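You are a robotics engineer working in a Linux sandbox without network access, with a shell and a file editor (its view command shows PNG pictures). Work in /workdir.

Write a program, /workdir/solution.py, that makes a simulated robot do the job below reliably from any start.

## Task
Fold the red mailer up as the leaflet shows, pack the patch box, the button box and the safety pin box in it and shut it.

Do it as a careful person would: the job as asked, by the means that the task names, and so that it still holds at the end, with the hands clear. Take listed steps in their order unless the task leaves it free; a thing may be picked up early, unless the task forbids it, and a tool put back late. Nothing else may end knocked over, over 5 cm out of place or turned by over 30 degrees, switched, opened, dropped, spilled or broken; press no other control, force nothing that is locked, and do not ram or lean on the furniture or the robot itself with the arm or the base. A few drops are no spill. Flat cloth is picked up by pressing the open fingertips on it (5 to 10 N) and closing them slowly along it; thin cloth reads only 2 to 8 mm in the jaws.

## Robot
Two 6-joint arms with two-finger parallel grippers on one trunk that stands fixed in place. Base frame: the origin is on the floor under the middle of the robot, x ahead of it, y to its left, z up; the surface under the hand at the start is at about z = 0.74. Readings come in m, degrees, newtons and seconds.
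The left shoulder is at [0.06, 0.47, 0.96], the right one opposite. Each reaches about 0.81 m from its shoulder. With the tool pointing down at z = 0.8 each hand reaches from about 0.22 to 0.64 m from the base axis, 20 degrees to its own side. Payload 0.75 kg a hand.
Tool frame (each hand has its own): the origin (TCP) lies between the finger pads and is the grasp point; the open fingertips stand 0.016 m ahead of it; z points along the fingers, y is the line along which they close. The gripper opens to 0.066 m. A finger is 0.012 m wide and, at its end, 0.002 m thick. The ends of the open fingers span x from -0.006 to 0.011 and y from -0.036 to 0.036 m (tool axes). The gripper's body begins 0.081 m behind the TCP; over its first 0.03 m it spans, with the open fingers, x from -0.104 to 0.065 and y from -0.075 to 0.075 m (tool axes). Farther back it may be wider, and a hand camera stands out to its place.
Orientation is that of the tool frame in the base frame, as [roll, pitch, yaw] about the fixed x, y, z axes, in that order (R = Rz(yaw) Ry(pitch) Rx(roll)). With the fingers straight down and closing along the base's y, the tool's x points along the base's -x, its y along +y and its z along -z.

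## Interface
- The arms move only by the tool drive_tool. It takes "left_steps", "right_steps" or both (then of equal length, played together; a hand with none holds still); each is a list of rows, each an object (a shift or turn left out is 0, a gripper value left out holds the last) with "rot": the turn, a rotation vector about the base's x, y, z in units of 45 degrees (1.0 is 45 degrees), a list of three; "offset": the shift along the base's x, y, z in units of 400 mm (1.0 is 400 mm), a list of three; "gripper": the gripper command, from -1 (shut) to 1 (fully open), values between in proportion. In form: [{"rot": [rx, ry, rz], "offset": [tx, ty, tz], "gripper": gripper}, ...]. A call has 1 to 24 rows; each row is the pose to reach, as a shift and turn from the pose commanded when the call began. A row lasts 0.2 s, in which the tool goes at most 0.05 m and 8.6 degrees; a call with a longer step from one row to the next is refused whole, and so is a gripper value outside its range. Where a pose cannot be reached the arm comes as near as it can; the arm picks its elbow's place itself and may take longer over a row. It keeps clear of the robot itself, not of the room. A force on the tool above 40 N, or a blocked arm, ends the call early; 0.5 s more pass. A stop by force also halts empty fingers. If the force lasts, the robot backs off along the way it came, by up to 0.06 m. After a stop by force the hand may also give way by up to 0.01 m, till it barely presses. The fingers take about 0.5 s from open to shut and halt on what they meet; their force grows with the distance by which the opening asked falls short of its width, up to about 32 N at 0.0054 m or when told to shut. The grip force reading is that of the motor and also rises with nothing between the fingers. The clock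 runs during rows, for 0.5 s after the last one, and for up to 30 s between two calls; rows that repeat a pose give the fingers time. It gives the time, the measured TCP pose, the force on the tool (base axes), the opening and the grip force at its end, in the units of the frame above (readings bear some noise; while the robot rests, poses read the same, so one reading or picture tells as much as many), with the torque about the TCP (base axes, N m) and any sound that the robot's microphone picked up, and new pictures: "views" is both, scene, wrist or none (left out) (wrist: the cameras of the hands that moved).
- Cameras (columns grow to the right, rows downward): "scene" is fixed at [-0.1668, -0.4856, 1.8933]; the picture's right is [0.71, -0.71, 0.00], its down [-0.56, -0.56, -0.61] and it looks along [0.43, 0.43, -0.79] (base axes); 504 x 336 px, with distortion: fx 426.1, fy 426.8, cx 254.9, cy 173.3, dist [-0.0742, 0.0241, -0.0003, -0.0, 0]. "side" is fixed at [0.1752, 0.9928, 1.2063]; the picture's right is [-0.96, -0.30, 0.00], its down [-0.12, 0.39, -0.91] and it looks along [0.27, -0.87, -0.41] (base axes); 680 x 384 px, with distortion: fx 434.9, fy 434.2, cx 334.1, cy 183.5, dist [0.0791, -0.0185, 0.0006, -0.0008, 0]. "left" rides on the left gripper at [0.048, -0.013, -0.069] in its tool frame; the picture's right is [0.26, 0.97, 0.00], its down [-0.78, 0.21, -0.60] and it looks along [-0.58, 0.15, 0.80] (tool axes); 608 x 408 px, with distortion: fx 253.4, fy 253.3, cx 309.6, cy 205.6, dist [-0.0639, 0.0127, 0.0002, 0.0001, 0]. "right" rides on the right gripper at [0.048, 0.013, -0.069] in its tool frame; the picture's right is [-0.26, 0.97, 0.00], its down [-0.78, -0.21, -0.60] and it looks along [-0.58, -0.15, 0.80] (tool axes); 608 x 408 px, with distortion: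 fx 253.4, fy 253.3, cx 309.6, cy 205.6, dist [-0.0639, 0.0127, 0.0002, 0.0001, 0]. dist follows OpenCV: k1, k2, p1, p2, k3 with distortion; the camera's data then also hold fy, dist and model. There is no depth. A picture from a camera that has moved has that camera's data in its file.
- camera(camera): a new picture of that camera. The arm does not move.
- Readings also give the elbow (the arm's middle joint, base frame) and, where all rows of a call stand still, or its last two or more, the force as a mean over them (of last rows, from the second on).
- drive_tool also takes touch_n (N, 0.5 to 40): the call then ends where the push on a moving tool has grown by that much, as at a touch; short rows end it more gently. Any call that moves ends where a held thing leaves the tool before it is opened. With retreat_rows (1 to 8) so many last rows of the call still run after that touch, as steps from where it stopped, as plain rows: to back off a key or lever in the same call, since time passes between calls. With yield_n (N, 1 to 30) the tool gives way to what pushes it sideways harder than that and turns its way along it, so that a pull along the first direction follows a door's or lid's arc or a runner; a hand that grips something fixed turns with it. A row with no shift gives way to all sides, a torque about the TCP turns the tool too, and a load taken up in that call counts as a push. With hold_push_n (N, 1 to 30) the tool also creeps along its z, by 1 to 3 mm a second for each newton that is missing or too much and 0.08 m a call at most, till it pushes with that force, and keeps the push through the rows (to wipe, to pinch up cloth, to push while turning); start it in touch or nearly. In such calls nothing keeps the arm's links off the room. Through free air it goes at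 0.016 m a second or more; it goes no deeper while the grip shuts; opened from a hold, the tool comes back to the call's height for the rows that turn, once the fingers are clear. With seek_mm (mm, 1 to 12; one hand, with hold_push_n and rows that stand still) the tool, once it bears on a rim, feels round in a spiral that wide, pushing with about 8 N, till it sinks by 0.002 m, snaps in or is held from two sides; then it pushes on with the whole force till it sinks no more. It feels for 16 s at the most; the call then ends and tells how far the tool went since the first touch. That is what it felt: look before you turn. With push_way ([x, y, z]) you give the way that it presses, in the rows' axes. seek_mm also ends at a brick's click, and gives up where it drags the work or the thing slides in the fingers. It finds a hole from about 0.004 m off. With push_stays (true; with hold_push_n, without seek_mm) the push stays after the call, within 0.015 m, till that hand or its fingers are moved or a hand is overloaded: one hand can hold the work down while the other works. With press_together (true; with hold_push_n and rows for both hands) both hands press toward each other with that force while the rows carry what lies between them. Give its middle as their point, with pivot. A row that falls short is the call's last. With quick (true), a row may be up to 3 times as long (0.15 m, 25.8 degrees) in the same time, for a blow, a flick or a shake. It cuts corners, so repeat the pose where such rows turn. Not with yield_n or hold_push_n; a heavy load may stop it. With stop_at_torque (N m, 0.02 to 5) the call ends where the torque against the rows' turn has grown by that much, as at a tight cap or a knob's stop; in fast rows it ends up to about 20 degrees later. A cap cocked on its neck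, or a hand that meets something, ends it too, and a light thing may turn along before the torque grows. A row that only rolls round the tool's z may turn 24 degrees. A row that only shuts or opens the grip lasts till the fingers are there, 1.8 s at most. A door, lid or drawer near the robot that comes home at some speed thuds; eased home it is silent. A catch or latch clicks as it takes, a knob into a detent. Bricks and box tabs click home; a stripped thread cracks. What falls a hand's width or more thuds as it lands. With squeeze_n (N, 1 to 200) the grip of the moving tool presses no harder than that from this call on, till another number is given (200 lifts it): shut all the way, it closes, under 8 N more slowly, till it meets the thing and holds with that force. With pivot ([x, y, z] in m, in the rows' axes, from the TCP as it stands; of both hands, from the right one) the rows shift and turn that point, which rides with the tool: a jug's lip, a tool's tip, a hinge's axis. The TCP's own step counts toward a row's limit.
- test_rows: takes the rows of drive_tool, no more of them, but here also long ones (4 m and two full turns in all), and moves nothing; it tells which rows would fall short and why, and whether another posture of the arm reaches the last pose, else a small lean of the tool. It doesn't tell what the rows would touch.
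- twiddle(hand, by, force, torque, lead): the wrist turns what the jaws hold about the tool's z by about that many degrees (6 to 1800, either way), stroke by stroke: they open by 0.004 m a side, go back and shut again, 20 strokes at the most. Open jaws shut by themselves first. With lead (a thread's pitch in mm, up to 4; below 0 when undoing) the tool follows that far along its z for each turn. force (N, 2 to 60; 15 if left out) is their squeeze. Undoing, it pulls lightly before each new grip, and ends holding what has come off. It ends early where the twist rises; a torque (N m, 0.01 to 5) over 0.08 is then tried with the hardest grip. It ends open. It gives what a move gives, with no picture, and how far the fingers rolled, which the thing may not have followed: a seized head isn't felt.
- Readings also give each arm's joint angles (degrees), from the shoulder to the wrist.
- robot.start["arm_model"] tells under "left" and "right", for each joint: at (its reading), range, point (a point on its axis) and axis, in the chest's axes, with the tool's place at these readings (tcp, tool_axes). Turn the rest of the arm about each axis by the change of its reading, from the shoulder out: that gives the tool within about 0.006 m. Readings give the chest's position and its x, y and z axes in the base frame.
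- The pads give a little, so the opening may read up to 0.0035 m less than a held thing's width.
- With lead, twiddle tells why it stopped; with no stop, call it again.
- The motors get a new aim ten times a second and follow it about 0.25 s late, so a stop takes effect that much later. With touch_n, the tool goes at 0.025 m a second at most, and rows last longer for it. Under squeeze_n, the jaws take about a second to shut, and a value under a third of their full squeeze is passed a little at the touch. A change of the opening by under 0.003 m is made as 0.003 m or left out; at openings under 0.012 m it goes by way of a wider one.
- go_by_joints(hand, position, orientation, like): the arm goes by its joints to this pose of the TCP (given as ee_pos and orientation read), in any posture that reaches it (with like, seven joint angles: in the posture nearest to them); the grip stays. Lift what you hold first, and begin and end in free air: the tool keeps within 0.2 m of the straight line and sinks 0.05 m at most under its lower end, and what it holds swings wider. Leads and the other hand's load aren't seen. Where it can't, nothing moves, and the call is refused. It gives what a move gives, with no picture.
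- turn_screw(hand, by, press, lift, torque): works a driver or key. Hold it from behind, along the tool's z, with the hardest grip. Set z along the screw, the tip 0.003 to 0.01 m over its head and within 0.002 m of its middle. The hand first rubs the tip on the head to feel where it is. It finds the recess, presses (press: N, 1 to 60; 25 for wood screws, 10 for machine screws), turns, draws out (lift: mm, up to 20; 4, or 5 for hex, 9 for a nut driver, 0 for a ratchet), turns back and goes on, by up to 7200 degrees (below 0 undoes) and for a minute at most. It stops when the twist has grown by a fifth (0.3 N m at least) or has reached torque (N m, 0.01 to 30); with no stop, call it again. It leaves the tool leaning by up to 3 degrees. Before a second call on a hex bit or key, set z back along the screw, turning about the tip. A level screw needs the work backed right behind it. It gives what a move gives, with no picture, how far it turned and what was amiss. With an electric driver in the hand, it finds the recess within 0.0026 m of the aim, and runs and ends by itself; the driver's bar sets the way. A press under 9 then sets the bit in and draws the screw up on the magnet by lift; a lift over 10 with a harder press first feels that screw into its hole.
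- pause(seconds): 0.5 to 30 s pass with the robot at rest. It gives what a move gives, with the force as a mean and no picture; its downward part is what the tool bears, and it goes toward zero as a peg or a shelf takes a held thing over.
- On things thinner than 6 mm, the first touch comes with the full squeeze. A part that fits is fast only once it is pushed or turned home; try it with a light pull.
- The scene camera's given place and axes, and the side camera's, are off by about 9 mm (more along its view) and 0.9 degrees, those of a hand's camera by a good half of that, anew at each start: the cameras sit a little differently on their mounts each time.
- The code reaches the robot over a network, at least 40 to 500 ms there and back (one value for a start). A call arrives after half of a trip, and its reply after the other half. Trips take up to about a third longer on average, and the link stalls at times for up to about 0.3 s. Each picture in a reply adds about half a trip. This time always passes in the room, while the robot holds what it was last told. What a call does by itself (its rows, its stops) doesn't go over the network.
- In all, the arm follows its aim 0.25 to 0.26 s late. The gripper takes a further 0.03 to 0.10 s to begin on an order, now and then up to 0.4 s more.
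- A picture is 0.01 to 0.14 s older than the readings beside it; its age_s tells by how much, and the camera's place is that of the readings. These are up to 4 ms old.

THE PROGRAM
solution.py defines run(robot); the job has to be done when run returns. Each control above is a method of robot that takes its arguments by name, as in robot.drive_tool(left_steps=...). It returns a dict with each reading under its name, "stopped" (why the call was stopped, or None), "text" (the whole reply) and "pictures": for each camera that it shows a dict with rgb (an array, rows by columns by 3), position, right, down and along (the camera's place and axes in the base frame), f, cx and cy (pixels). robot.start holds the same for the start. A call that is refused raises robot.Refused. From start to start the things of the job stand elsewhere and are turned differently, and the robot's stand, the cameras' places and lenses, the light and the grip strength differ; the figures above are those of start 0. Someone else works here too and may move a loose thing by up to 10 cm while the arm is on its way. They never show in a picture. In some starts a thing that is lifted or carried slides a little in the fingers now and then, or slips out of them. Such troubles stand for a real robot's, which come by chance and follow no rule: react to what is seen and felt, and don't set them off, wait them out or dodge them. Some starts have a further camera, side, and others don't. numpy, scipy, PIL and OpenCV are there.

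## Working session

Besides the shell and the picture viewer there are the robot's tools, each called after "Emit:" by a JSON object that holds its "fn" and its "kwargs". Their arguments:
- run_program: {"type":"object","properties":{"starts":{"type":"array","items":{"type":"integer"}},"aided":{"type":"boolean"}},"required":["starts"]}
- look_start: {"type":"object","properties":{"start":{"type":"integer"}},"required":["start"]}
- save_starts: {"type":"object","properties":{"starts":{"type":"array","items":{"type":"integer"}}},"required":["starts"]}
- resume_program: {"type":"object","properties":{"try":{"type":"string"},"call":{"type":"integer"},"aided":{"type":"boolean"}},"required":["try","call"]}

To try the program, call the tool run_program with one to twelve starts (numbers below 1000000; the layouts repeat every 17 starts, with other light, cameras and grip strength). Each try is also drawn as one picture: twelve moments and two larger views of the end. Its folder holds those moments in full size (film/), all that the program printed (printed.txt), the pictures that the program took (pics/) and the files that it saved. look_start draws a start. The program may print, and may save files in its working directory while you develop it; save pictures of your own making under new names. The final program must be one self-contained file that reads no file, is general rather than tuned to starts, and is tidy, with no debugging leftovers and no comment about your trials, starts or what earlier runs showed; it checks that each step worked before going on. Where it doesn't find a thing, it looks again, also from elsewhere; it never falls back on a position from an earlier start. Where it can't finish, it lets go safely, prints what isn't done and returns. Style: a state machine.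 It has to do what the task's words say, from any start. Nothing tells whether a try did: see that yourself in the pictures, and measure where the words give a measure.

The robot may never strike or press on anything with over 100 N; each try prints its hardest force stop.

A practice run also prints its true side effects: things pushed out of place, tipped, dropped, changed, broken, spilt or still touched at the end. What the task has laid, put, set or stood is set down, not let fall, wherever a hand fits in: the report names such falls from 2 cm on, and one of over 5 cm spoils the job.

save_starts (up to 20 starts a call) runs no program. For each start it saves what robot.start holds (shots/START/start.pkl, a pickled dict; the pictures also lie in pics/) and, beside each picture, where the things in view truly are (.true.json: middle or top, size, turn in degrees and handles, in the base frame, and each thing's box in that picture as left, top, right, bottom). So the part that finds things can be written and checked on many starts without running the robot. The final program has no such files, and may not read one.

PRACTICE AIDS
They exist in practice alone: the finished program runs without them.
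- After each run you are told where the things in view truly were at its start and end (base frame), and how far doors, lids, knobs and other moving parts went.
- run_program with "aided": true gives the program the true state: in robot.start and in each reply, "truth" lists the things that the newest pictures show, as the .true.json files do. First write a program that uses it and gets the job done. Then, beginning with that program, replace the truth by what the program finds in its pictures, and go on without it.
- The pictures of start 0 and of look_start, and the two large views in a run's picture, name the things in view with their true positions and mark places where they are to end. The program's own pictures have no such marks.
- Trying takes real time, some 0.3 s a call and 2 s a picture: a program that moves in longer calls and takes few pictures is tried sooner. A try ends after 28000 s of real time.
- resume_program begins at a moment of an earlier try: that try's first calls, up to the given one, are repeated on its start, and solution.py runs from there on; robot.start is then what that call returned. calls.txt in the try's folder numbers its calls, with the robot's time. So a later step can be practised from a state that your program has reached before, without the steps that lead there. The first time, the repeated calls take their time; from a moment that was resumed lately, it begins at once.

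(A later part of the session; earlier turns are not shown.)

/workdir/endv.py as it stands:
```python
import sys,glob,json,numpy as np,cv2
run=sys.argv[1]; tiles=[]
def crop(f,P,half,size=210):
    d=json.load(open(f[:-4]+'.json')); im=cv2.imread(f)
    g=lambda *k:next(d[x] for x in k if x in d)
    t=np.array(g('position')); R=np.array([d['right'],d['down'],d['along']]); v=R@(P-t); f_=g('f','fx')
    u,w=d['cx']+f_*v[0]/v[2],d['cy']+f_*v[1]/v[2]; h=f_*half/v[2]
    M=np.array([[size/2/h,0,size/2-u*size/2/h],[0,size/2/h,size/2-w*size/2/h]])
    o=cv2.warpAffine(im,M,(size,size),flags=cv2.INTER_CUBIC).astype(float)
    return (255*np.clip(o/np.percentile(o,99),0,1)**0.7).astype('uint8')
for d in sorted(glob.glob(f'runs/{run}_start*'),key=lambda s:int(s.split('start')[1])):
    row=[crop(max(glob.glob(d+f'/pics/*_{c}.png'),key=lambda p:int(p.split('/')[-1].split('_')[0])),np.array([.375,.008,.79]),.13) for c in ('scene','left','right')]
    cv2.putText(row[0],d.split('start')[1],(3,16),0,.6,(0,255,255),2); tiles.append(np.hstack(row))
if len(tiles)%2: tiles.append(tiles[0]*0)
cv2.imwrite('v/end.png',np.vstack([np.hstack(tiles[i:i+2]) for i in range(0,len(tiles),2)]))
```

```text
truly, at the end (base frame, m): red mailer middle [0.37, 0.01, 0.741], turned -90.0 degrees; patch box middle [0.374, 0.06, 0.751], turned -1.0 degrees; red mailer inside top [0.374, 0.01, 0.743], turned -90.0 degrees; button box middle [0.37, -0.048, 0.751], turned 1.0 degrees; safety pin box middle [0.374, 0.006, 0.751], turned 0.0 degrees; red mailer left wall top middle [0.369, 0.105, 0.815], turned to 90.2 degrees (shut 90.0, open 0.0); tea towel middle [0.402, 0.651, 0.76], its own corners [[0.445, 0.638, 0.741], [0.481, 0.758, 0.742], [0.404, 0.738, 0.742], [0.287, 0.594, 0.741]], 24% lying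 open; red mailer left front ear middle [0.336, 0.105, 0.777], turned to 89.5 degrees (shut 90.0, open 0.0); red mailer left outer wall middle [0.369, 0.108, 0.778], turned to 89.6 degrees (shut 90.0, open 0.0); red mailer right wall top middle [0.37, -0.086, 0.815], turned to 90.0 degrees (shut 90.0, open 0.0); red mailer left inner wall middle [0.369, 0.101, 0.779], turned to 89.2 degrees (shut 90.0, open 0.0); red mailer left lid wing middle [0.371, 0.096, 0.785], turned to 92.3 degrees (shut 90.0, open 0.0); red mailer left back ear middle [0.401, 0.105, 0.776], turned to 89.5 degrees (shut 90.0, open 0.0); red mailer right front ear middle [0.337, -0.086, 0.777], turned to 89.5 degrees (shut 90.0, open 0.0); red mailer right outer wall middle [0.37, -0.089, 0.778], turned to 89.6 degrees (shut 90.0, open 0.0); red mailer right inner wall middle [0.37, -0.082, 0.779], turned to 89.5 degrees (shut 90.0, open 0.0)
truly, parts that move: red mailer right inner wall turns from 90 (shut) to 0 (open) degrees: 0 at the start, 0 to 110.1 on the way, 89.5 at the end; red mailer right wall top turns from 90 (shut) to 0 (open) degrees: 0 at the start, -0.3 to 97.9 on the way, 90 at the end; red mailer right outer wall turns from 90 (shut) to 0 (open) degrees: -0 at the start, -1.9 to 90.3 on the way, 89.6 at the end; red mailer right back ear turns from 90 (shut) to 0 (open) degrees: 0 at the start, -23.1 to 155.1 on the way, 89.5 at the end; red mailer right front ear turns from 90 (shut) to 0 (open) degrees: -0 at the start, -27.8 to 153 on the way, 89.5 at the end; red mailer right lid wing turns from 90 (shut) to 0 (open) degrees: 0 at the start, -5.2 to 162 on the way, 91.2 at the end; red mailer front wall turns from 90 (shut) to 0 (open) degrees: 0 at the start, 0 to 148.5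 on the way, 89.4 at the end; red mailer left front ear turns from 90 (shut) to 0 (open) degrees: -0 at the start, -27.8 to 150.4 on the way, 89.5 at the end

start 171: the program ran to its end; ended at 1412 s after 777 calls; force stops 0; side effects: none; picture: runs/086_start171/film.png
truly, at the start (base frame, m): red mailer middle [0.37, 0.355, 0.741], turned -79.0 degrees; patch box middle [0.386, -0.039, 0.748], turned -107.0 degrees; red mailer inside top [0.374, 0.356, 0.743], turned -79.0 degrees; button box middle [0.296, -0.005, 0.748], turned -90.0 degrees; safety pin box middle [0.494, 0.028, 0.748], turned -81.0 degrees; red mailer right inner wall middle [0.411, 0.145, 0.741], turned to 0.0 degrees (shut 90.0, open 0.0); red mailer right front ear middle [0.301, 0.218, 0.741], turned to -0.0 degrees (shut 90.0, open 0.0); red mailer right wall top middle [0.404, 0.183, 0.741], turned to 0.0 degrees (shut 90.0, open 0.0); red mailer right outer wall middle [0.396, 0.222, 0.741], turned to -0.0 degrees (shut 90.0, open 0.0); red mailer left outer wall middle [0.344, 0.487, 0.741], turned to -0.0 degrees (shut 90.0, open 0.0); red mailer front wall middle [0.277, 0.337, 0.741], turned to 0.0 degrees (shut 90.0, open 0.0); red mailer back wall middle [0.464, 0.373, 0.741], turned to -0.0 degrees (shut 90.0, open 0.0); red mailer left front ear middle [0.255, 0.456, 0.741], turned to -0.0 degrees (shut 90.0, open 0.0); red mailer left back ear middle [0.439, 0.492, 0.741], turned to 0.0 degrees (shut 90.0, open 0.0); red mailer left wall top middle [0.337, 0.527, 0.741], turned to 0.0 degrees (shut 90.0, open 0.0); red mailer right back ear middle [0.486, 0.254, 0.741], turned to 0.0 degrees (shut 90.0, open 0.0)
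truly, at the end (base frame, m): red mailer middle [0.379, 0.012, 0.741], turned -86.0 degrees; patch box middle [0.379, 0.064, 0.751], turned 3.0 degrees; red mailer inside top [0.383, 0.012, 0.743], turned -86.0 degrees; button box middle [0.386, -0.046, 0.751], turned 4.0 degrees; safety pin box middle [0.385, 0.008, 0.751], turned 4.0 degrees; red mailer left wall top middle [0.373, 0.107, 0.815], turned to 89.9 degrees (shut 90.0, open 0.0); red mailer right wall top middle [0.385, -0.083, 0.814], turned to 90.8 degrees (shut 90.0, open 0.0); red mailer left front ear middle [0.34, 0.105, 0.777], turned to 89.5 degrees (shut 90.0, open 0.0); red mailer left outer wall middle [0.372, 0.11, 0.778], turned to 89.6 degrees (shut 90.0, open 0.0); red mailer left lid wing middle [0.374, 0.099, 0.785], turned to 89.4 degrees (shut 90.0, open 0.0); red mailer left inner wall middle [0.373, 0.103, 0.779], turned to 89.6 degrees (shut 90.0, open 0.0); red mailer left back ear middle [0.405, 0.109, 0.776], turned to 89.5 degrees (shut 90.0, open 0.0); red mailer right front ear middle [0.352, -0.085, 0.777], turned to 89.5 degrees (shut 90.0, open 0.0); red mailer right outer wall middle [0.385, -0.087, 0.778], turned to 89.6 degrees (shut 90.0, open 0.0); red mailer right lid wing middle [0.385, -0.075, 0.785], turned to 90.2 degrees (shut 90.0, open 0.0); red mailer right inner wall middle [0.384, -0.079, 0.778], turned to 88.6 degrees (shut 90.0, open 0.0)
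truly, parts that move: red mailer right inner wall turns from 90 (shut) to 0 (open) degrees: 0 at the start, 0 to 105 on the way, 88.6 at the end; red mailer right front ear turns from 90 (shut) to 0 (open) degrees: -0 at the start, -33.6 to 152.3 on the way, 89.5 at the end; red mailer right wall top turns from 90 (shut) to 0 (open) degrees: 0 at the start, -0.1 to 94.7 on the way, 90.8 at the end; red mailer right outer wall turns from 90 (shut) to 0 (open) degrees: -0 at the start, -1.2 to 90.3 on the way, 89.6 at the end; red mailer left outer wall turns from 90 (shut) to 0 (open) degrees: -0 at the start, -0.4 to 90.3 on the way, 89.6 at the end; red mailer front wall turns from 90 (shut) to 0 (open) degrees: 0 at the start, 0 to 149.8 on the way, 89.3 at the end; red mailer back wall turns from 90 (shut) to 0 (open) degrees: -0 at the start, -0 to 91 on the way, 91 at the end; red mailer left front ear turns from 90 (shut) to 0 (open) degrees: -0 at the start, -33.6 to 151.1 on the way, 89.5 at the end

start 188: the program ran to its end; ended at 1475 s after 813 calls; force stops 0; side effects: none; picture: runs/086_start188/film.png
truly, at the start (base frame, m): red mailer middle [0.37, 0.355, 0.741], turned -79.0 degrees; patch box middle [0.386, -0.039, 0.748], turned -107.0 degrees; red mailer inside top [0.374, 0.356, 0.743], turned -79.0 degrees; button box middle [0.296, -0.005, 0.748], turned -90.0 degrees; safety pin box middle [0.494, 0.028, 0.748], turned -81.0 degrees; red mailer right inner wall middle [0.411, 0.145, 0.741], turned to 0.0 degrees (shut 90.0, open 0.0); red mailer right front ear middle [0.301, 0.218, 0.741], turned to -0.0 degrees (shut 90.0, open 0.0); red mailer right wall top middle [0.404, 0.183, 0.741], turned to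 0.0 degrees (shut 90.0, open 0.0); red mailer front wall middle [0.277, 0.337, 0.741], turned to 0.0 degrees (shut 90.0, open 0.0); red mailer right outer wall middle [0.396, 0.222, 0.741], turned to -0.0 degrees (shut 90.0, open 0.0); red mailer left front ear middle [0.255, 0.456, 0.741], turned to -0.0 degrees (shut 90.0, open 0.0); red mailer left outer wall middle [0.344, 0.487, 0.741], turned to -0.0 degrees (shut 90.0, open 0.0); red mailer back wall middle [0.464, 0.373, 0.741], turned to -0.0 degrees (shut 90.0, open 0.0); red mailer left wall top middle [0.337, 0.527, 0.741], turned to 0.0 degrees (shut 90.0, open 0.0); red mailer left back ear middle [0.439, 0.492, 0.741], turned to 0.0 degrees (shut 90.0, open 0.0); red mailer right back ear middle [0.486, 0.254, 0.741], turned to 0.0 degrees (shut 90.0, open 0.0)
truly, at the end (base frame, m): red mailer middle [0.374, 0.014, 0.741], turned -90.0 degrees; patch box middle [0.383, 0.064, 0.751], turned 0.0 degrees; red mailer inside top [0.378, 0.014, 0.743], turned -90.0 degrees; button box middle [0.378, -0.046, 0.751], turned 1.0 degrees; safety pin box middle [0.378, 0.008, 0.751], turned 1.0 degrees; red mailer left wall top middle [0.373, 0.109, 0.815], turned to 90.3 degrees (shut 90.0, open 0.0); red mailer left front ear middle [0.34, 0.109, 0.777], turned to 89.5 degrees (shut 90.0, open 0.0); red mailer right wall top middle [0.374, -0.081, 0.815], turned to 90.2 degrees (shut 90.0, open 0.0); red mailer left outer wall middle [0.373, 0.113, 0.778], turned to 89.6 degrees (shut 90.0, open 0.0); red mailer left lid wing middle [0.374, 0.101, 0.787], turned to 90.8 degrees (shut 90.0, open 0.0); red mailer left inner wall middle [0.373, 0.105, 0.779], turned to 89.1 degrees (shut 90.0, open 0.0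); red mailer left back ear middle [0.405, 0.109, 0.776], turned to 89.5 degrees (shut 90.0, open 0.0); red mailer right front ear middle [0.341, -0.081, 0.777], turned to 89.5 degrees (shut 90.0, open 0.0); red mailer right outer wall middle [0.374, -0.085, 0.778], turned to 89.6 degrees (shut 90.0, open 0.0); red mailer right lid wing middle [0.375, -0.073, 0.787], turned to 90.0 degrees (shut 90.0, open 0.0); red mailer right inner wall middle [0.374, -0.077, 0.779], turned to 89.3 degrees (shut 90.0, open 0.0)
truly, parts that move: red mailer right inner wall turns from 90 (shut) to 0 (open) degrees: 0 at the start, 0 to 109.3 on the way, 89.3 at the end; red mailer right front ear turns from 90 (shut) to 0 (open) degrees: -0 at the start, -31 to 152.7 on the way, 89.5 at the end; red mailer right wall top turns from 90 (shut) to 0 (open) degrees: 0 at the start, -0.2 to 98.8 on the way, 90.2 at the end; red mailer front wall turns from 90 (shut) to 0 (open) degrees: 0 at the start, 0 to 149.2 on the way, 89.3 at the end; red mailer right outer wall turns from 90 (shut) to 0 (open) degrees: -0 at the start, -2.7 to 90.3 on the way, 89.6 at the end; red mailer left front ear turns from 90 (shut) to 0 (open) degrees: -0 at the start, -31 to 153.1 on the way, 89.5 at the end; red mailer left outer wall turns from 90 (shut) to 0 (open) degrees: -0 at the start, -0.6 to 90.3 on the way, 89.6 at the end; red mailer back wall turns from 90 (shut) to 0 (open) degrees: -0 at the start, -0 to 91 on the way, 91 at the end

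start 123: the program ran to its end; ended at 1495 s after 792 calls; force stops 0; side effects: none; picture: runs/086_start123/film.png
truly, at the start (base frame, m): red mailer middle [0.417, 0.328, 0.741], turned -88.0 degrees; patch box middle [0.432, 0.001, 0.748], turned -98.0 degrees; red mailer inside top [0.421, 0.328, 0.743], turned -88.0 degrees; button box middle [0.331, 0.015, 0.748], turned -93.0 degrees; safety pin box middle [0.525, 0.01, 0.748], turned -97.0 degrees; red mailer right inner wall middle [0.424, 0.114, 0.741], turned to 0.0 degrees (shut 90.0, open 0.0); red mailer right front ear middle [0.327, 0.203, 0.741], turned to -0.0 degrees (shut 90.0, open 0.0); red mailer right wall top middle [0.423, 0.153, 0.741], turned to 0.0 degrees (shut 90.0, open 0.0); red mailer right outer wall middle [0.422, 0.193, 0.741], turned to -0.0 degrees (shut 90.0, open 0.0); red mailer front wall middle [0.322, 0.324, 0.741], turned to 0.0 degrees (shut 90.0, open 0.0); red mailer right back ear middle [0.515, 0.209, 0.741], turned to 0.0 degrees (shut 90.0, open 0.0); red mailer left front ear middle [0.319, 0.446, 0.741], turned to -0.0 degrees (shut 90.0, open 0.0); red mailer back wall middle [0.513, 0.331, 0.741], turned to -0.0 degrees (shut 90.0, open 0.0); red mailer left outer wall middle [0.412, 0.462, 0.741], turned to -0.0 degrees (shut 90.0, open 0.0); red mailer left wall top middle [0.411, 0.502, 0.741], turned to 0.0 degrees (shut 90.0, open 0.0)
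truly, at the end (base frame, m): red mailer middle [0.372, 0.004, 0.741], turned -90.0 degrees; patch box middle [0.379, 0.055, 0.751], turned -1.0 degrees; red mailer inside top [0.376, 0.004, 0.743], turned -90.0 degrees; button box middle [0.374, -0.053, 0.751], turned 0.0 degrees; safety pin box middle [0.377, -0.004, 0.751], turned 180.0 degrees; red mailer left wall top middle [0.373, 0.099, 0.815], turned to 89.3 degrees (shut 90.0, open 0.0); red mailer right wall top middle [0.372, -0.091, 0.814], turned to 90.4 degrees (shut 90.0, open 0.0); red mailer left front ear middle [0.34, 0.099, 0.777], turned to 89.5 degrees (shut 90.0, open 0.0); red mailer left outer wall middle [0.373, 0.103, 0.778], turned to 89.6 degrees (shut 90.0, open 0.0); red mailer left inner wall middle [0.373, 0.096, 0.779], turned to 90.2 degrees (shut 90.0, open 0.0); red mailer left lid wing middle [0.374, 0.09, 0.785], turned to 92.4 degrees (shut 90.0, open 0.0); red mailer left back ear middle [0.405, 0.099, 0.776], turned to 89.5 degrees (shut 90.0, open 0.0); red mailer right front ear middle [0.339, -0.091, 0.777], turned to 89.5 degrees (shut 90.0, open 0.0); red mailer right outer wall middle [0.372, -0.094, 0.778], turned to 89.6 degrees (shut 90.0, open 0.0); red mailer right inner wall middle [0.372, -0.087, 0.779], turned to 89.1 degrees (shut 90.0, open 0.0); red mailer right lid wing middle [0.374, -0.082, 0.785], turned to 91.1 degrees (shut 90.0, open 0.0)
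truly, parts that move: red mailer right inner wall turns from 90 (shut) to 0 (open) degrees: 0 at the start, 0 to 109.7 on the way, 89.1 at the end; red mailer right front ear turns from 90 (shut) to 0 (open) degrees: -0 at the start, -31.3 to 154 on the way, 89.5 at the end; red mailer right wall top turns from 90 (shut) to 0 (open) degrees: 0 at the start, -0.2 to 94.8 on the way, 90.4 at the end; red mailer right outer wall turns from 90 (shut) to 0 (open) degrees: -0 at the start, -2.9 to 90 on the way, 89.6 at the end; red mailer front wall turns from 90 (shut) to 0 (open) degrees: 0 at the start, 0 to 149.3 on the way, 89.4 at the end; red mailer right back ear turns from 90 (shut) to 0 (open) degrees: 0 at the start, -21.5 to 155.3 on the way, 89.5 at the end; red mailer left front ear turns from 90 (shut) to 0 (open) degrees: -0 at the start, -31.3 to 149.7 on the way, 89.5 at the end; red mailer back wall turns from 90 (shut) to 0 (open) degrees: -0 at the start, -0 to 90.8 on the way, 90.8 at the end

start 124: the program ran to its end; ended at 1348 s after 736 calls; force stops 0; side effects: none; picture: runs/086_start124/film.png
truly, at the start (base frame, m): red mailer middle [0.37, 0.303, 0.741], turned -89.0 degrees; patch box middle [0.396, -0.042, 0.748], turned -95.0 degrees; red mailer inside top [0.374, 0.303, 0.743], turned -89.0 degrees; button box middle [0.279, -0.043, 0.748], turned -105.0 degrees; safety pin box middle [0.475, -0.032, 0.748], turned -94.0 degrees; red mailer right inner wall middle [0.372, 0.089, 0.741], turned to 0.0 degrees (shut 90.0, open 0.0); red mailer right wall top middle [0.371, 0.129, 0.741], turned to 0.0 degrees (shut 90.0, open 0.0); red mailer right front ear middle [0.277, 0.181, 0.741], turned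 to -0.0 degrees (shut 90.0, open 0.0); red mailer right outer wall middle [0.371, 0.168, 0.741], turned to -0.0 degrees (shut 90.0, open 0.0); red mailer front wall middle [0.274, 0.302, 0.741], turned to 0.0 degrees (shut 90.0, open 0.0); red mailer right back ear middle [0.465, 0.183, 0.741], turned to 0.0 degrees (shut 90.0, open 0.0); red mailer back wall middle [0.465, 0.304, 0.741], turned to -0.0 degrees (shut 90.0, open 0.0); red mailer left front ear middle [0.274, 0.424, 0.741], turned to -0.0 degrees (shut 90.0, open 0.0); red mailer left outer wall middle [0.368, 0.438, 0.741], turned to -0.0 degrees (shut 90.0, open 0.0)
truly, at the end (base frame, m): red mailer middle [0.376, 0.005, 0.741], turned -89.0 degrees; patch box middle [0.383, 0.055, 0.751], turned 0.0 degrees; red mailer inside top [0.38, 0.005, 0.743], turned -89.0 degrees; button box middle [0.377, -0.054, 0.751], turned 2.0 degrees; safety pin box middle [0.377, -0.001, 0.751], turned 1.0 degrees; red mailer left wall top middle [0.375, 0.1, 0.815], turned to 89.5 degrees (shut 90.0, open 0.0); red mailer right wall top middle [0.377, -0.091, 0.815], turned to 89.3 degrees (shut 90.0, open 0.0); red mailer left front ear middle [0.342, 0.099, 0.777], turned to 89.5 degrees (shut 90.0, open 0.0); red mailer left outer wall middle [0.375, 0.103, 0.778], turned to 89.6 degrees (shut 90.0, open 0.0); red mailer left inner wall middle [0.375, 0.096, 0.779], turned to 89.9 degrees (shut 90.0, open 0.0); red mailer left lid wing middle [0.377, 0.091, 0.785], turned to 91.1 degrees (shut 90.0, open 0.0); red mailer right front ear middle [0.344, -0.091, 0.777], turned to 89.5 degrees (shut 90.0, open 0.0); red mailer right outer wall middle [0.377, -0.094, 0.778], turned to 89.6 degrees (shut 90.0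, open 0.0); red mailer left back ear middle [0.407, 0.1, 0.776], turned to 89.5 degrees (shut 90.0, open 0.0); red mailer right inner wall middle [0.377, -0.087, 0.779], turned to 90.1 degrees (shut 90.0, open 0.0); red mailer right lid wing middle [0.379, -0.082, 0.785], turned to 91.1 degrees (shut 90.0, open 0.0)
truly, parts that move: red mailer right inner wall turns from 90 (shut) to 0 (open) degrees: 0 at the start, 0 to 109.4 on the way, 90.1 at the end; red mailer right wall top turns from 90 (shut) to 0 (open) degrees: 0 at the start, -0.2 to 98.6 on the way, 89.3 at the end; red mailer right front ear turns from 90 (shut) to 0 (open) degrees: -0 at the start, -30.7 to 153.7 on the way, 89.5 at the end; red mailer right outer wall turns from 90 (shut) to 0 (open) degrees: -0 at the start, -3.7 to 90.3 on the way, 89.6 at the end; red mailer front wall turns from 90 (shut) to 0 (open) degrees: 0 at the start, 0 to 149.1 on the way, 89.4 at the end; red mailer right back ear turns from 90 (shut) to 0 (open) degrees: 0 at the start, -23.1 to 154.7 on the way, 89.5 at the end; red mailer back wall turns from 90 (shut) to 0 (open) degrees: -0 at the start, -0 to 90.9 on the way, 90.9 at the end; red mailer left front ear turns from 90 (shut) to 0 (open) degrees: -0 at the start, -30.7 to 152 on the way, 89.5 at the end

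start 125: the program ran to its end; ended at 1311 s after 733 calls; force stops 0; side effects: none; picture: runs/086_start125/film.png
truly, at the start (base frame, m): red mailer middle [0.418, 0.246, 0.741], turned -86.0 degrees; patch box middle [0.431, -0.123, 0.748], turned -113.0 degrees; red mailer inside top [0.422, 0.246, 0.743], turned -86.0 degrees; button box middle [0.327, -0.075, 0.748], turned -95.0 degrees; safety pin box middle [0.54, -0.121, 0.748], turned -98.0 degrees; red mailer right inner wall middle [0.434, 0.032, 0.741], turned to 0.0 degrees (shut 90.0, open 0.0); red mailer right wall top middle [0.431, 0.071, 0.741], turned to 0.0 degrees (shut 90.0, open 0.0); red mailer right front ear middle [0.333, 0.118, 0.741], turned to -0.0 degrees (shut 90.0, open 0.0); red mailer right outer wall middle [0.428, 0.111, 0.741], turned to -0.0 degrees (shut 90.0, open 0.0); red mailer front wall middle [0.323, 0.239, 0.741], turned to 0.0 degrees (shut 90.0, open 0.0); red mailer right back ear middle [0.521, 0.131, 0.741], turned to 0.0 degrees (shut 90.0, open 0.0); red mailer left front ear middle [0.315, 0.36, 0.741], turned to -0.0 degrees (shut 90.0, open 0.0); red mailer back wall middle [0.514, 0.253, 0.741], turned to -0.0 degrees (shut 90.0, open 0.0); red mailer left outer wall middle [0.408, 0.38, 0.741], turned to -0.0 degrees (shut 90.0, open 0.0); red mailer left wall top middle [0.405, 0.42, 0.741], turned to 0.0 degrees (shut 90.0, open 0.0); red mailer right lid wing middle [0.615, 0.145, 0.741], turned to 0.0 degrees (shut 90.0, open 0.0)
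truly, at the end (base frame, m): red mailer middle [0.372, 0.01, 0.741], turned -89.0 degrees; patch box middle [0.374, 0.062, 0.751], turned 0.0 degrees; red mailer inside top [0.376, 0.01, 0.743], turned -89.0 degrees; button box middle [0.376, -0.047, 0.751], turned 1.0 degrees; safety pin box middle [0.374, 0.005, 0.751], turned 1.0 degrees; red mailer left wall top middle [0.371, 0.105, 0.815], turned to 89.6 degrees (shut 90.0, open 0.0); red mailer right wall top middle [0.373, -0.086, 0.815], turned to 88.9 degrees (shut 90.0, open 0.0); red mailer left front ear middle [0.338, 0.104, 0.777], turned to 89.5 degrees (shut 90.0, open 0.0); red mailer left outer wall middle [0.371, 0.108, 0.778], turned to 89.6 degrees (shut 90.0, open 0.0); tea towel middle [0.452, 0.651, 0.76], its own corners [[0.495, 0.638, 0.741], [0.531, 0.758, 0.742], [0.454, 0.738, 0.742], [0.337, 0.594, 0.741]], 24% lying open; red mailer left lid wing middle [0.372, 0.097, 0.785], turned to 89.8 degrees (shut 90.0, open 0.0); red mailer left inner wall middle [0.371, 0.101, 0.779], turned to 89.9 degrees (shut 90.0, open 0.0); red mailer left back ear middle [0.403, 0.105, 0.776], turned to 89.5 degrees (shut 90.0, open 0.0); red mailer right front ear middle [0.34, -0.086, 0.777], turned to 89.6 degrees (shut 90.0, open 0.0); red mailer right outer wall middle [0.373, -0.089, 0.778], turned to 89.6 degrees (shut 90.0, open 0.0); red mailer right inner wall middle [0.373, -0.082, 0.779], turned to 90.5 degrees (shut 90.0, open 0.0)
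truly, parts that move: red mailer right inner wall turns from 90 (shut) to 0 (open) degrees: 0 at the start, 0 to 110.5 on the way, 90.5 at the end; red mailer right wall top turns from 90 (shut) to 0 (open) degrees: 0 at the start, -0.2 to 98.5 on the way, 88.9 at the end; red mailer right front ear turns from 90 (shut) to 0 (open) degrees: -0 at the start, -27.6 to 152.3 on the way, 89.6 at the end; red mailer right outer wall turns from 90 (shut) to 0 (open) degrees: -0 at the start, -1.1 to 90.3 on the way, 89.6 at the end; red mailer front wall turns from 90 (shut) to 0 (open) degrees: 0 at the start, 0 to 147.9 on the way, 89.3 at the end; red mailer right back ear turns from 90 (shut) to 0 (open) degrees: 0 at the start, -24.1 to 153.8 on the way, 89.5 at the end; red mailer left front ear turns from 90 (shut) to 0 (open) degrees: -0 at the start, -27.6 to 149.7 on the way, 89.5 at the end; red mailer back wall turns from 90 (shut) to 0 (open) degrees: -0 at the start, -0 to 91 on the way, 91 at the end

start 126: the program ran to its end; ended at 1329 s after 763 calls; force stops 0; side effects: none; picture: runs/086_start126/film.png
truly, at the start (base frame, m): red mailer middle [0.415, 0.293, 0.741], turned -85.0 degrees; patch box middle [0.455, -0.036, 0.748], turned -94.0 degrees; red mailer inside top [0.419, 0.293, 0.743], turned -85.0 degrees; button box middle [0.345, -0.072, 0.748], turned -85.0 degrees; safety pin box middle [0.531, -0.058, 0.748], turned -77.0 degrees; red mailer right inner wall middle [0.435, 0.079, 0.741], turned to 0.0 degrees (shut 90.0, open 0.0); red mailer right front ear middle [0.332, 0.163, 0.741], turned to -0.0 degrees (shut 90.0, open 0.0); red mailer left outer wall middle [0.403, 0.427, 0.741], turned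 to -0.0 degrees (shut 90.0, open 0.0); red mailer right wall top middle [0.431, 0.118, 0.741], turned to 0.0 degrees (shut 90.0, open 0.0); red mailer left wall top middle [0.399, 0.467, 0.741], turned to 0.0 degrees (shut 90.0, open 0.0); red mailer left front ear middle [0.31, 0.405, 0.741], turned to -0.0 degrees (shut 90.0, open 0.0); red mailer left back ear middle [0.498, 0.422, 0.741], turned to 0.0 degrees (shut 90.0, open 0.0); red mailer right outer wall middle [0.427, 0.158, 0.741], turned to -0.0 degrees (shut 90.0, open 0.0); red mailer left inner wall middle [0.395, 0.506, 0.741], turned to 0.0 degrees (shut 90.0, open 0.0); red mailer front wall middle [0.32, 0.284, 0.741], turned to 0.0 degrees (shut 90.0, open 0.0); red mailer back wall middle [0.51, 0.301, 0.741], turned to -0.0 degrees (shut 90.0, open 0.0)
truly, at the end (base frame, m): red mailer middle [0.376, 0.011, 0.741], turned -89.0 degrees; patch box middle [0.381, 0.061, 0.751], turned 0.0 degrees; red mailer inside top [0.38, 0.011, 0.743], turned -89.0 degrees; button box middle [0.382, -0.044, 0.751], turned 3.0 degrees; safety pin box middle [0.381, 0.004, 0.751], turned 1.0 degrees; red mailer left wall top middle [0.374, 0.107, 0.815], turned to 89.2 degrees (shut 90.0, open 0.0); red mailer right wall top middle [0.378, -0.084, 0.814], turned to 91.4 degrees (shut 90.0, open 0.0); red mailer left front ear middle [0.341, 0.106, 0.777], turned to 89.5 degrees (shut 90.0, open 0.0); red mailer left outer wall middle [0.374, 0.11, 0.778], turned to 89.6 degrees (shut 90.0, open 0.0); red mailer left lid wing middle [0.376, 0.099, 0.785], turned to 89.2 degrees (shut 90.0, open 0.0); red mailer left inner wall middle [0.374, 0.103, 0.779], turned to 90.3 degrees (shut 90.0, open 0.0);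 red mailer left back ear middle [0.406, 0.107, 0.776], turned to 89.5 degrees (shut 90.0, open 0.0); red mailer right front ear middle [0.345, -0.084, 0.777], turned to 89.5 degrees (shut 90.0, open 0.0); red mailer right outer wall middle [0.378, -0.087, 0.778], turned to 89.6 degrees (shut 90.0, open 0.0); red mailer right inner wall middle [0.378, -0.08, 0.778], turned to 88.0 degrees (shut 90.0, open 0.0); red mailer right lid wing middle [0.38, -0.075, 0.785], turned to 90.6 degrees (shut 90.0, open 0.0)
truly, parts that move: red mailer right inner wall turns from 90 (shut) to 0 (open) degrees: 0 at the start, 0 to 109.5 on the way, 88 at the end; red mailer right front ear turns from 90 (shut) to 0 (open) degrees: -0 at the start, -28.3 to 149.6 on the way, 89.5 at the end; red mailer left outer wall turns from 90 (shut) to 0 (open) degrees: -0 at the start, -1 to 90 on the way, 89.6 at the end; red mailer right wall top turns from 90 (shut) to 0 (open) degrees: 0 at the start, -0.2 to 99.3 on the way, 91.4 at the end; red mailer left wall top turns from 90 (shut) to 0 (open) degrees: 0 at the start, 0 to 98.3 on the way, 89.2 at the end; red mailer left front ear turns from 90 (shut) to 0 (open) degrees: -0 at the start, -28.3 to 151.8 on the way, 89.5 at the end; red mailer left back ear turns from 90 (shut) to 0 (open) degrees: 0 at the start, -24.9 to 153.8 on the way, 89.5 at the end; red mailer right outer wall turns from 90 (shut) to 0 (open) degrees: -0 at the start, -3.6 to 90.3 on the way, 89.6 at the end
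```

```bash
cd /workdir && cmp solution.py old/final_086.py && echo same; python3 endv.py 086; for d in runs/086_start*; do echo "$d: $(cat $d/printed.txt | cut -c1-120)"; done; grep -n "def shut_lid" -B42 -A50 src/e_folds.py
```

```text
same
runs/086_start115: 
runs/086_start116: 
runs/086_start117: 
runs/086_start118: 
runs/086_start119: Stopped while trying to set the button box aside: stopped in row 8 (right hand): the held thing left the tool; the comma
runs/086_start121: 
runs/086_start123: 
runs/086_start124: 
runs/086_start125: 
runs/086_start126: 
runs/086_start171: 
runs/086_start188: 
407-        if self.angles['tuck'] < 45:
408-            self.hold(self.other(arm), round_front)
409-            self.work_tuck(arm, 'tuck', 112, 60)
410-        return self.angles['tuck'] > 45
411-
412-    def tuck_outside(self):
413-        return 35 < self.angles['lid'] < 78 and self.angles['tuck'] < 80
414-
415-    def lift_lid(self, arm):
416-        """Opens a lid again whose tuck flap has come down outside the front wall."""
417-        if self.tuck_outside():
418-            self.hold(self.other(arm), on_wall)
419-            self.work_tuck(arm, 'lid', -25, 8)
420-        return not self.tuck_outside()
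421-
422-    def fold_wing(self, arm):
423-        """Rolls a wing of the lid over with one finger and squeezes it against the other, till it stays square."""
424-        s, wing, now = arm.s, arm.side[0] + 'w', self.angles
425-        if now[wing] > 80:
426-            return True
427-        self.let_go(arm)
428-        self.hold(self.other(arm), round_front)
429-        self.survey(arm)
430-        R, lid, give = rz(-15 * s) @ aim(-90 * s, 90, -90 * s), now['lid'], np.interp(now[wing], (10, 60), (1, 0.2))
431-
432-        def at(a, forward=0, margin=66, out=0):
433-            height = 42 * sind(a) + (1.5 if a > 90 else -4) * abs(cosd(a))
434-            grip = min(66, height + 1.5 + margin) if a > 90 else 66
435-            point = 200, s * (87.2 + 42 * cosd(a) + 1.5 * sind(a) + out), 1.5 + height - grip / 2
436-            return carried('lid', dict(back=now['back'], lid=lid + give * forward), point, R, grip)
437-
438-        first = min(now[wing], 85) - 25
439-        self.jump(arm, at(first, out=90))
440-        self.go(arm, at(first, out=50), at(first))
441-        self.go(arm, *(at(*stage) for stage in ((10, 8), (35, 16), (65, 16), (95, 14), (120, 12, 8), (142, 10, 2),
442-                                                (160, 10, 0)) if stage[0] > first), step=0.01)
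443-        self.rig.wait(2)
444-        self.go(arm, at(135, 10, 6), at(110, 10, 10), at(85, 10), at(70, 10), at(70, 10, out=90), step=0.012)
445-        self.stand_by(arm)
446-        self.survey(arm, **{wing: (90, 75, 105, 50, 0)})
447-        return now[wing] > 80
448-
449:    def shut_lid(self, arm):
450-        """Brings the lid down with one finger on it and one on the tuck flap, which so goes behind the front wall."""
451-        s, now, other = arm.s, self.angles, self.other(arm)
452-        self.hands_off()
453-        self.survey(arm, other)
454-        self.hold(other, on_wall)
455-
456-        def astride(lid, tuck, down, back, grip=None, tilt=0, push=(0, 0, 0)):
457-            angles = dict(back=90, lid=lid, tuck=tuck)
458-            flap, top = on('tuck', (247 + down, s * 20, -1), angles), on('lid', (247 - back, s * 20, -1), angles)
459-            if grip is None:
460-                grip, tilt = np.linalg.norm(top - flap), math.degrees(math.atan2(top[2] - flap[2], top[0] - flap[0]))
461-            half = A([cosd(tilt), 0, sind(tilt)]) * grip / 2
462-            return flap + half if down else top - half, rot(EY, -tilt) @ aim(-90 * s, 22), grip, push
463-
464-        lean = now['back'] + now['lid'] - 90
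465-        path = [astride(lid, 90, 0, 38, 66, tilt, -EZ * force)
466-                for lid, tilt, force in ((74, 14, 3), (84, 5, 3), (92, 0, 4)) if lid > min(lean - 5, 80)]
467-        if lean < 60:
468-            path[:0] = [astride(max(lid, min(lean, 54)), tuck, down, back, push=(ahead, 0, -3))
469-                        for lid, tuck, down, back, ahead in ((30, 95, 40, 24, 1), (42, 112, 40, 34, 2),
470-                                                             (52, 120, 40, 40, 3), (58, 118, 38, 40, 3),
471-                                                             (65, 114, 34, 40, 3), (72, 110, 29, 40, 3))]
472-            if lean < 12:
473-                path.insert(0, astride(15, 78, 38, 0, 60, 0, -EZ * 2))
474-            path.insert(0, astride(lean, now['tuck'], 38, 0, 66))
475-        self.go(arm, ((20, s * 190, 270), aim(-90 * s, 35), 66), (path[0][0] + EZ * 30, *path[0][1:3]))
476-        self.go(arm, *path, step=0.007)
477-        self.rig.wait(8)
478-        point, R, grip, _ = astride(88, 90, 0, 38, 66)
479-        self.go(arm, (point, R, grip), (point + EZ * 15, R, grip), step=0.008)
480-        self.go(arm, (point + EZ * 110, R, grip))
481-        now.update(back=90, lid=90, tuck=90, lw=90, rw=90)
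482-        self.stand_by(arm, 80)
483-        self.let_go(other)
484-        self.stand_by(other, 80)
485-        self.survey(arm, other, lid=(91, 82, 65, 55, 35), tuck=(88, 96, 110, 55, 65))
486-        return now['back'] + now['lid'] > 176 - self.misses
```

View /workdir/v/end.png

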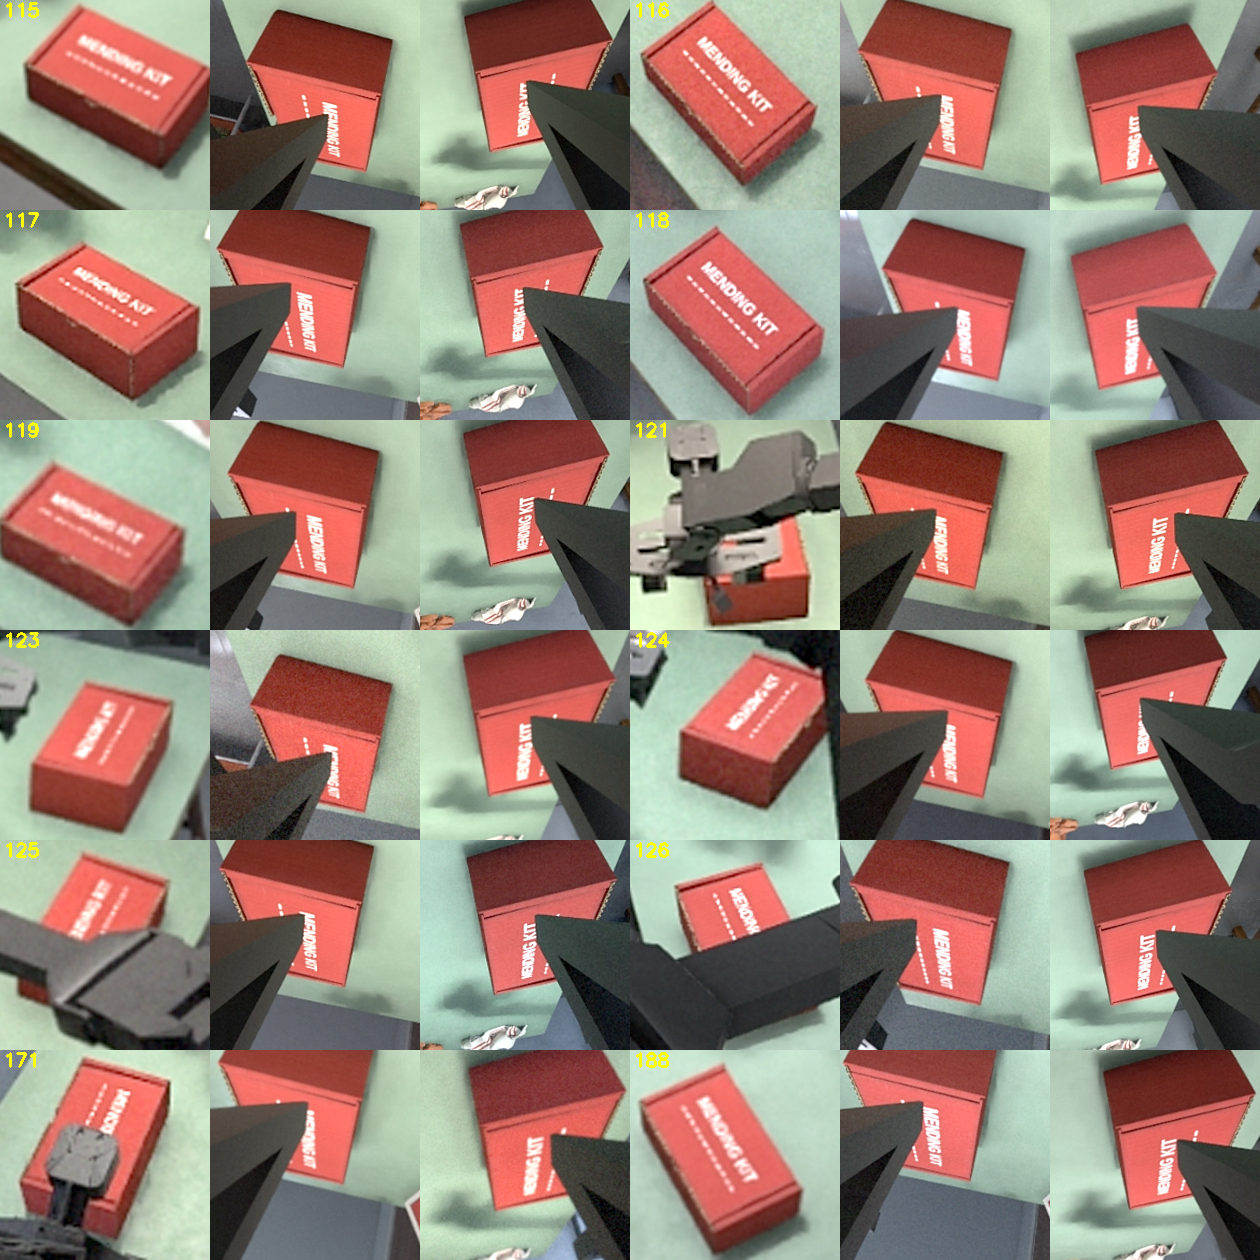

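```bash
cd /workdir && cmp solution.py old/final_086.py && echo identical && python3 -m py_compile solution.py && echo compiles && wc -l solution.py && grep -nE "open\(|pickle|\.json|truth|imwrite|imread|np\.load|np\.save" solution.py | head -20; ls; ls -d */0[78]* 2>/dev/null | head -30
```

```text
identical
compiles
2285 solution.py
__pycache__
b.sh
bias.py
bl.py
body.py
body_keep.py
bv.py
cal.py
chk.py
core.py
cq.py
cs.py
dev.py
dev2.py
dg.py
dry.py
dry.sh
dry1.py
dryf.py
ds.py
ed.py
endv.py
exp_cal.py
exp_job.py
ff.py
fm.py
fm2.py
gf.py
jm.py
jp.py
keep_front.py
kin.py
lab.py
lg.py
lib0.py
mc.py
mk.sh
mock.py
mont.py
o.sh
oc.py
old
pics
pin.py
pm.py
probe.py
rep.sh
runs
sa.py
sb.py
sheet.py
shots
solution.py
src
st.py
start0
sv.py
sw.py
t1.py
t10.py
t11.py
t12.py
t13.py
t14.py
t15.py
t16.py
t17.py
t18.py
t19.py
t2.py
t20.py
t3.py
t4.py
t5.py
t6.py
t7.py
t8.py
t9.py
tb.py
tb2.py
tb3.py
tb4.py
tb5.py
tf.py
tq.py
up.py
v
vis.py
wb.py
runs/070_start12
runs/070_start15
runs/070_start37
runs/070_start39
runs/070_start40
runs/070_start41
runs/070_start43
runs/070_start44
runs/070_start45
runs/070_start48
runs/070_start51
runs/070_start53
runs/071_start54
runs/071_start55
runs/071_start56
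runs/071_start57
runs/071_start58
runs/071_start59
runs/071_start60
runs/071_start61
runs/071_start62
runs/071_start63
runs/071_start64
runs/071_start65
runs/072_start66
runs/072_start67
runs/072_start68
runs/072_start69
runs/072_start70
runs/072_start83
```

View /workdir/v/end.png

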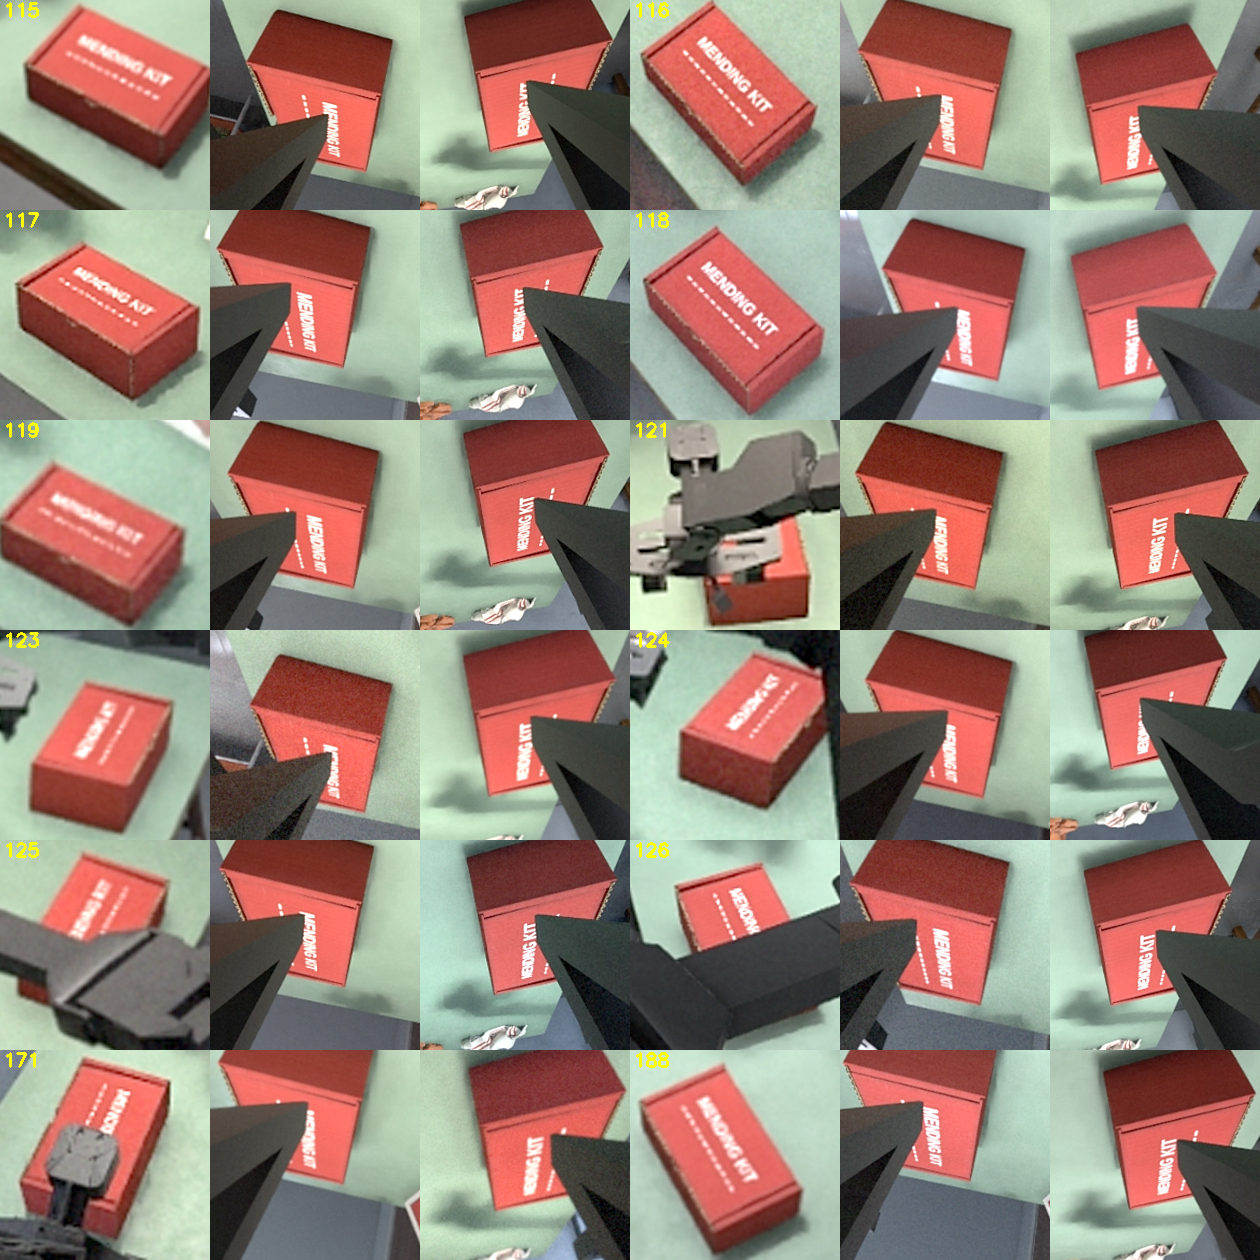

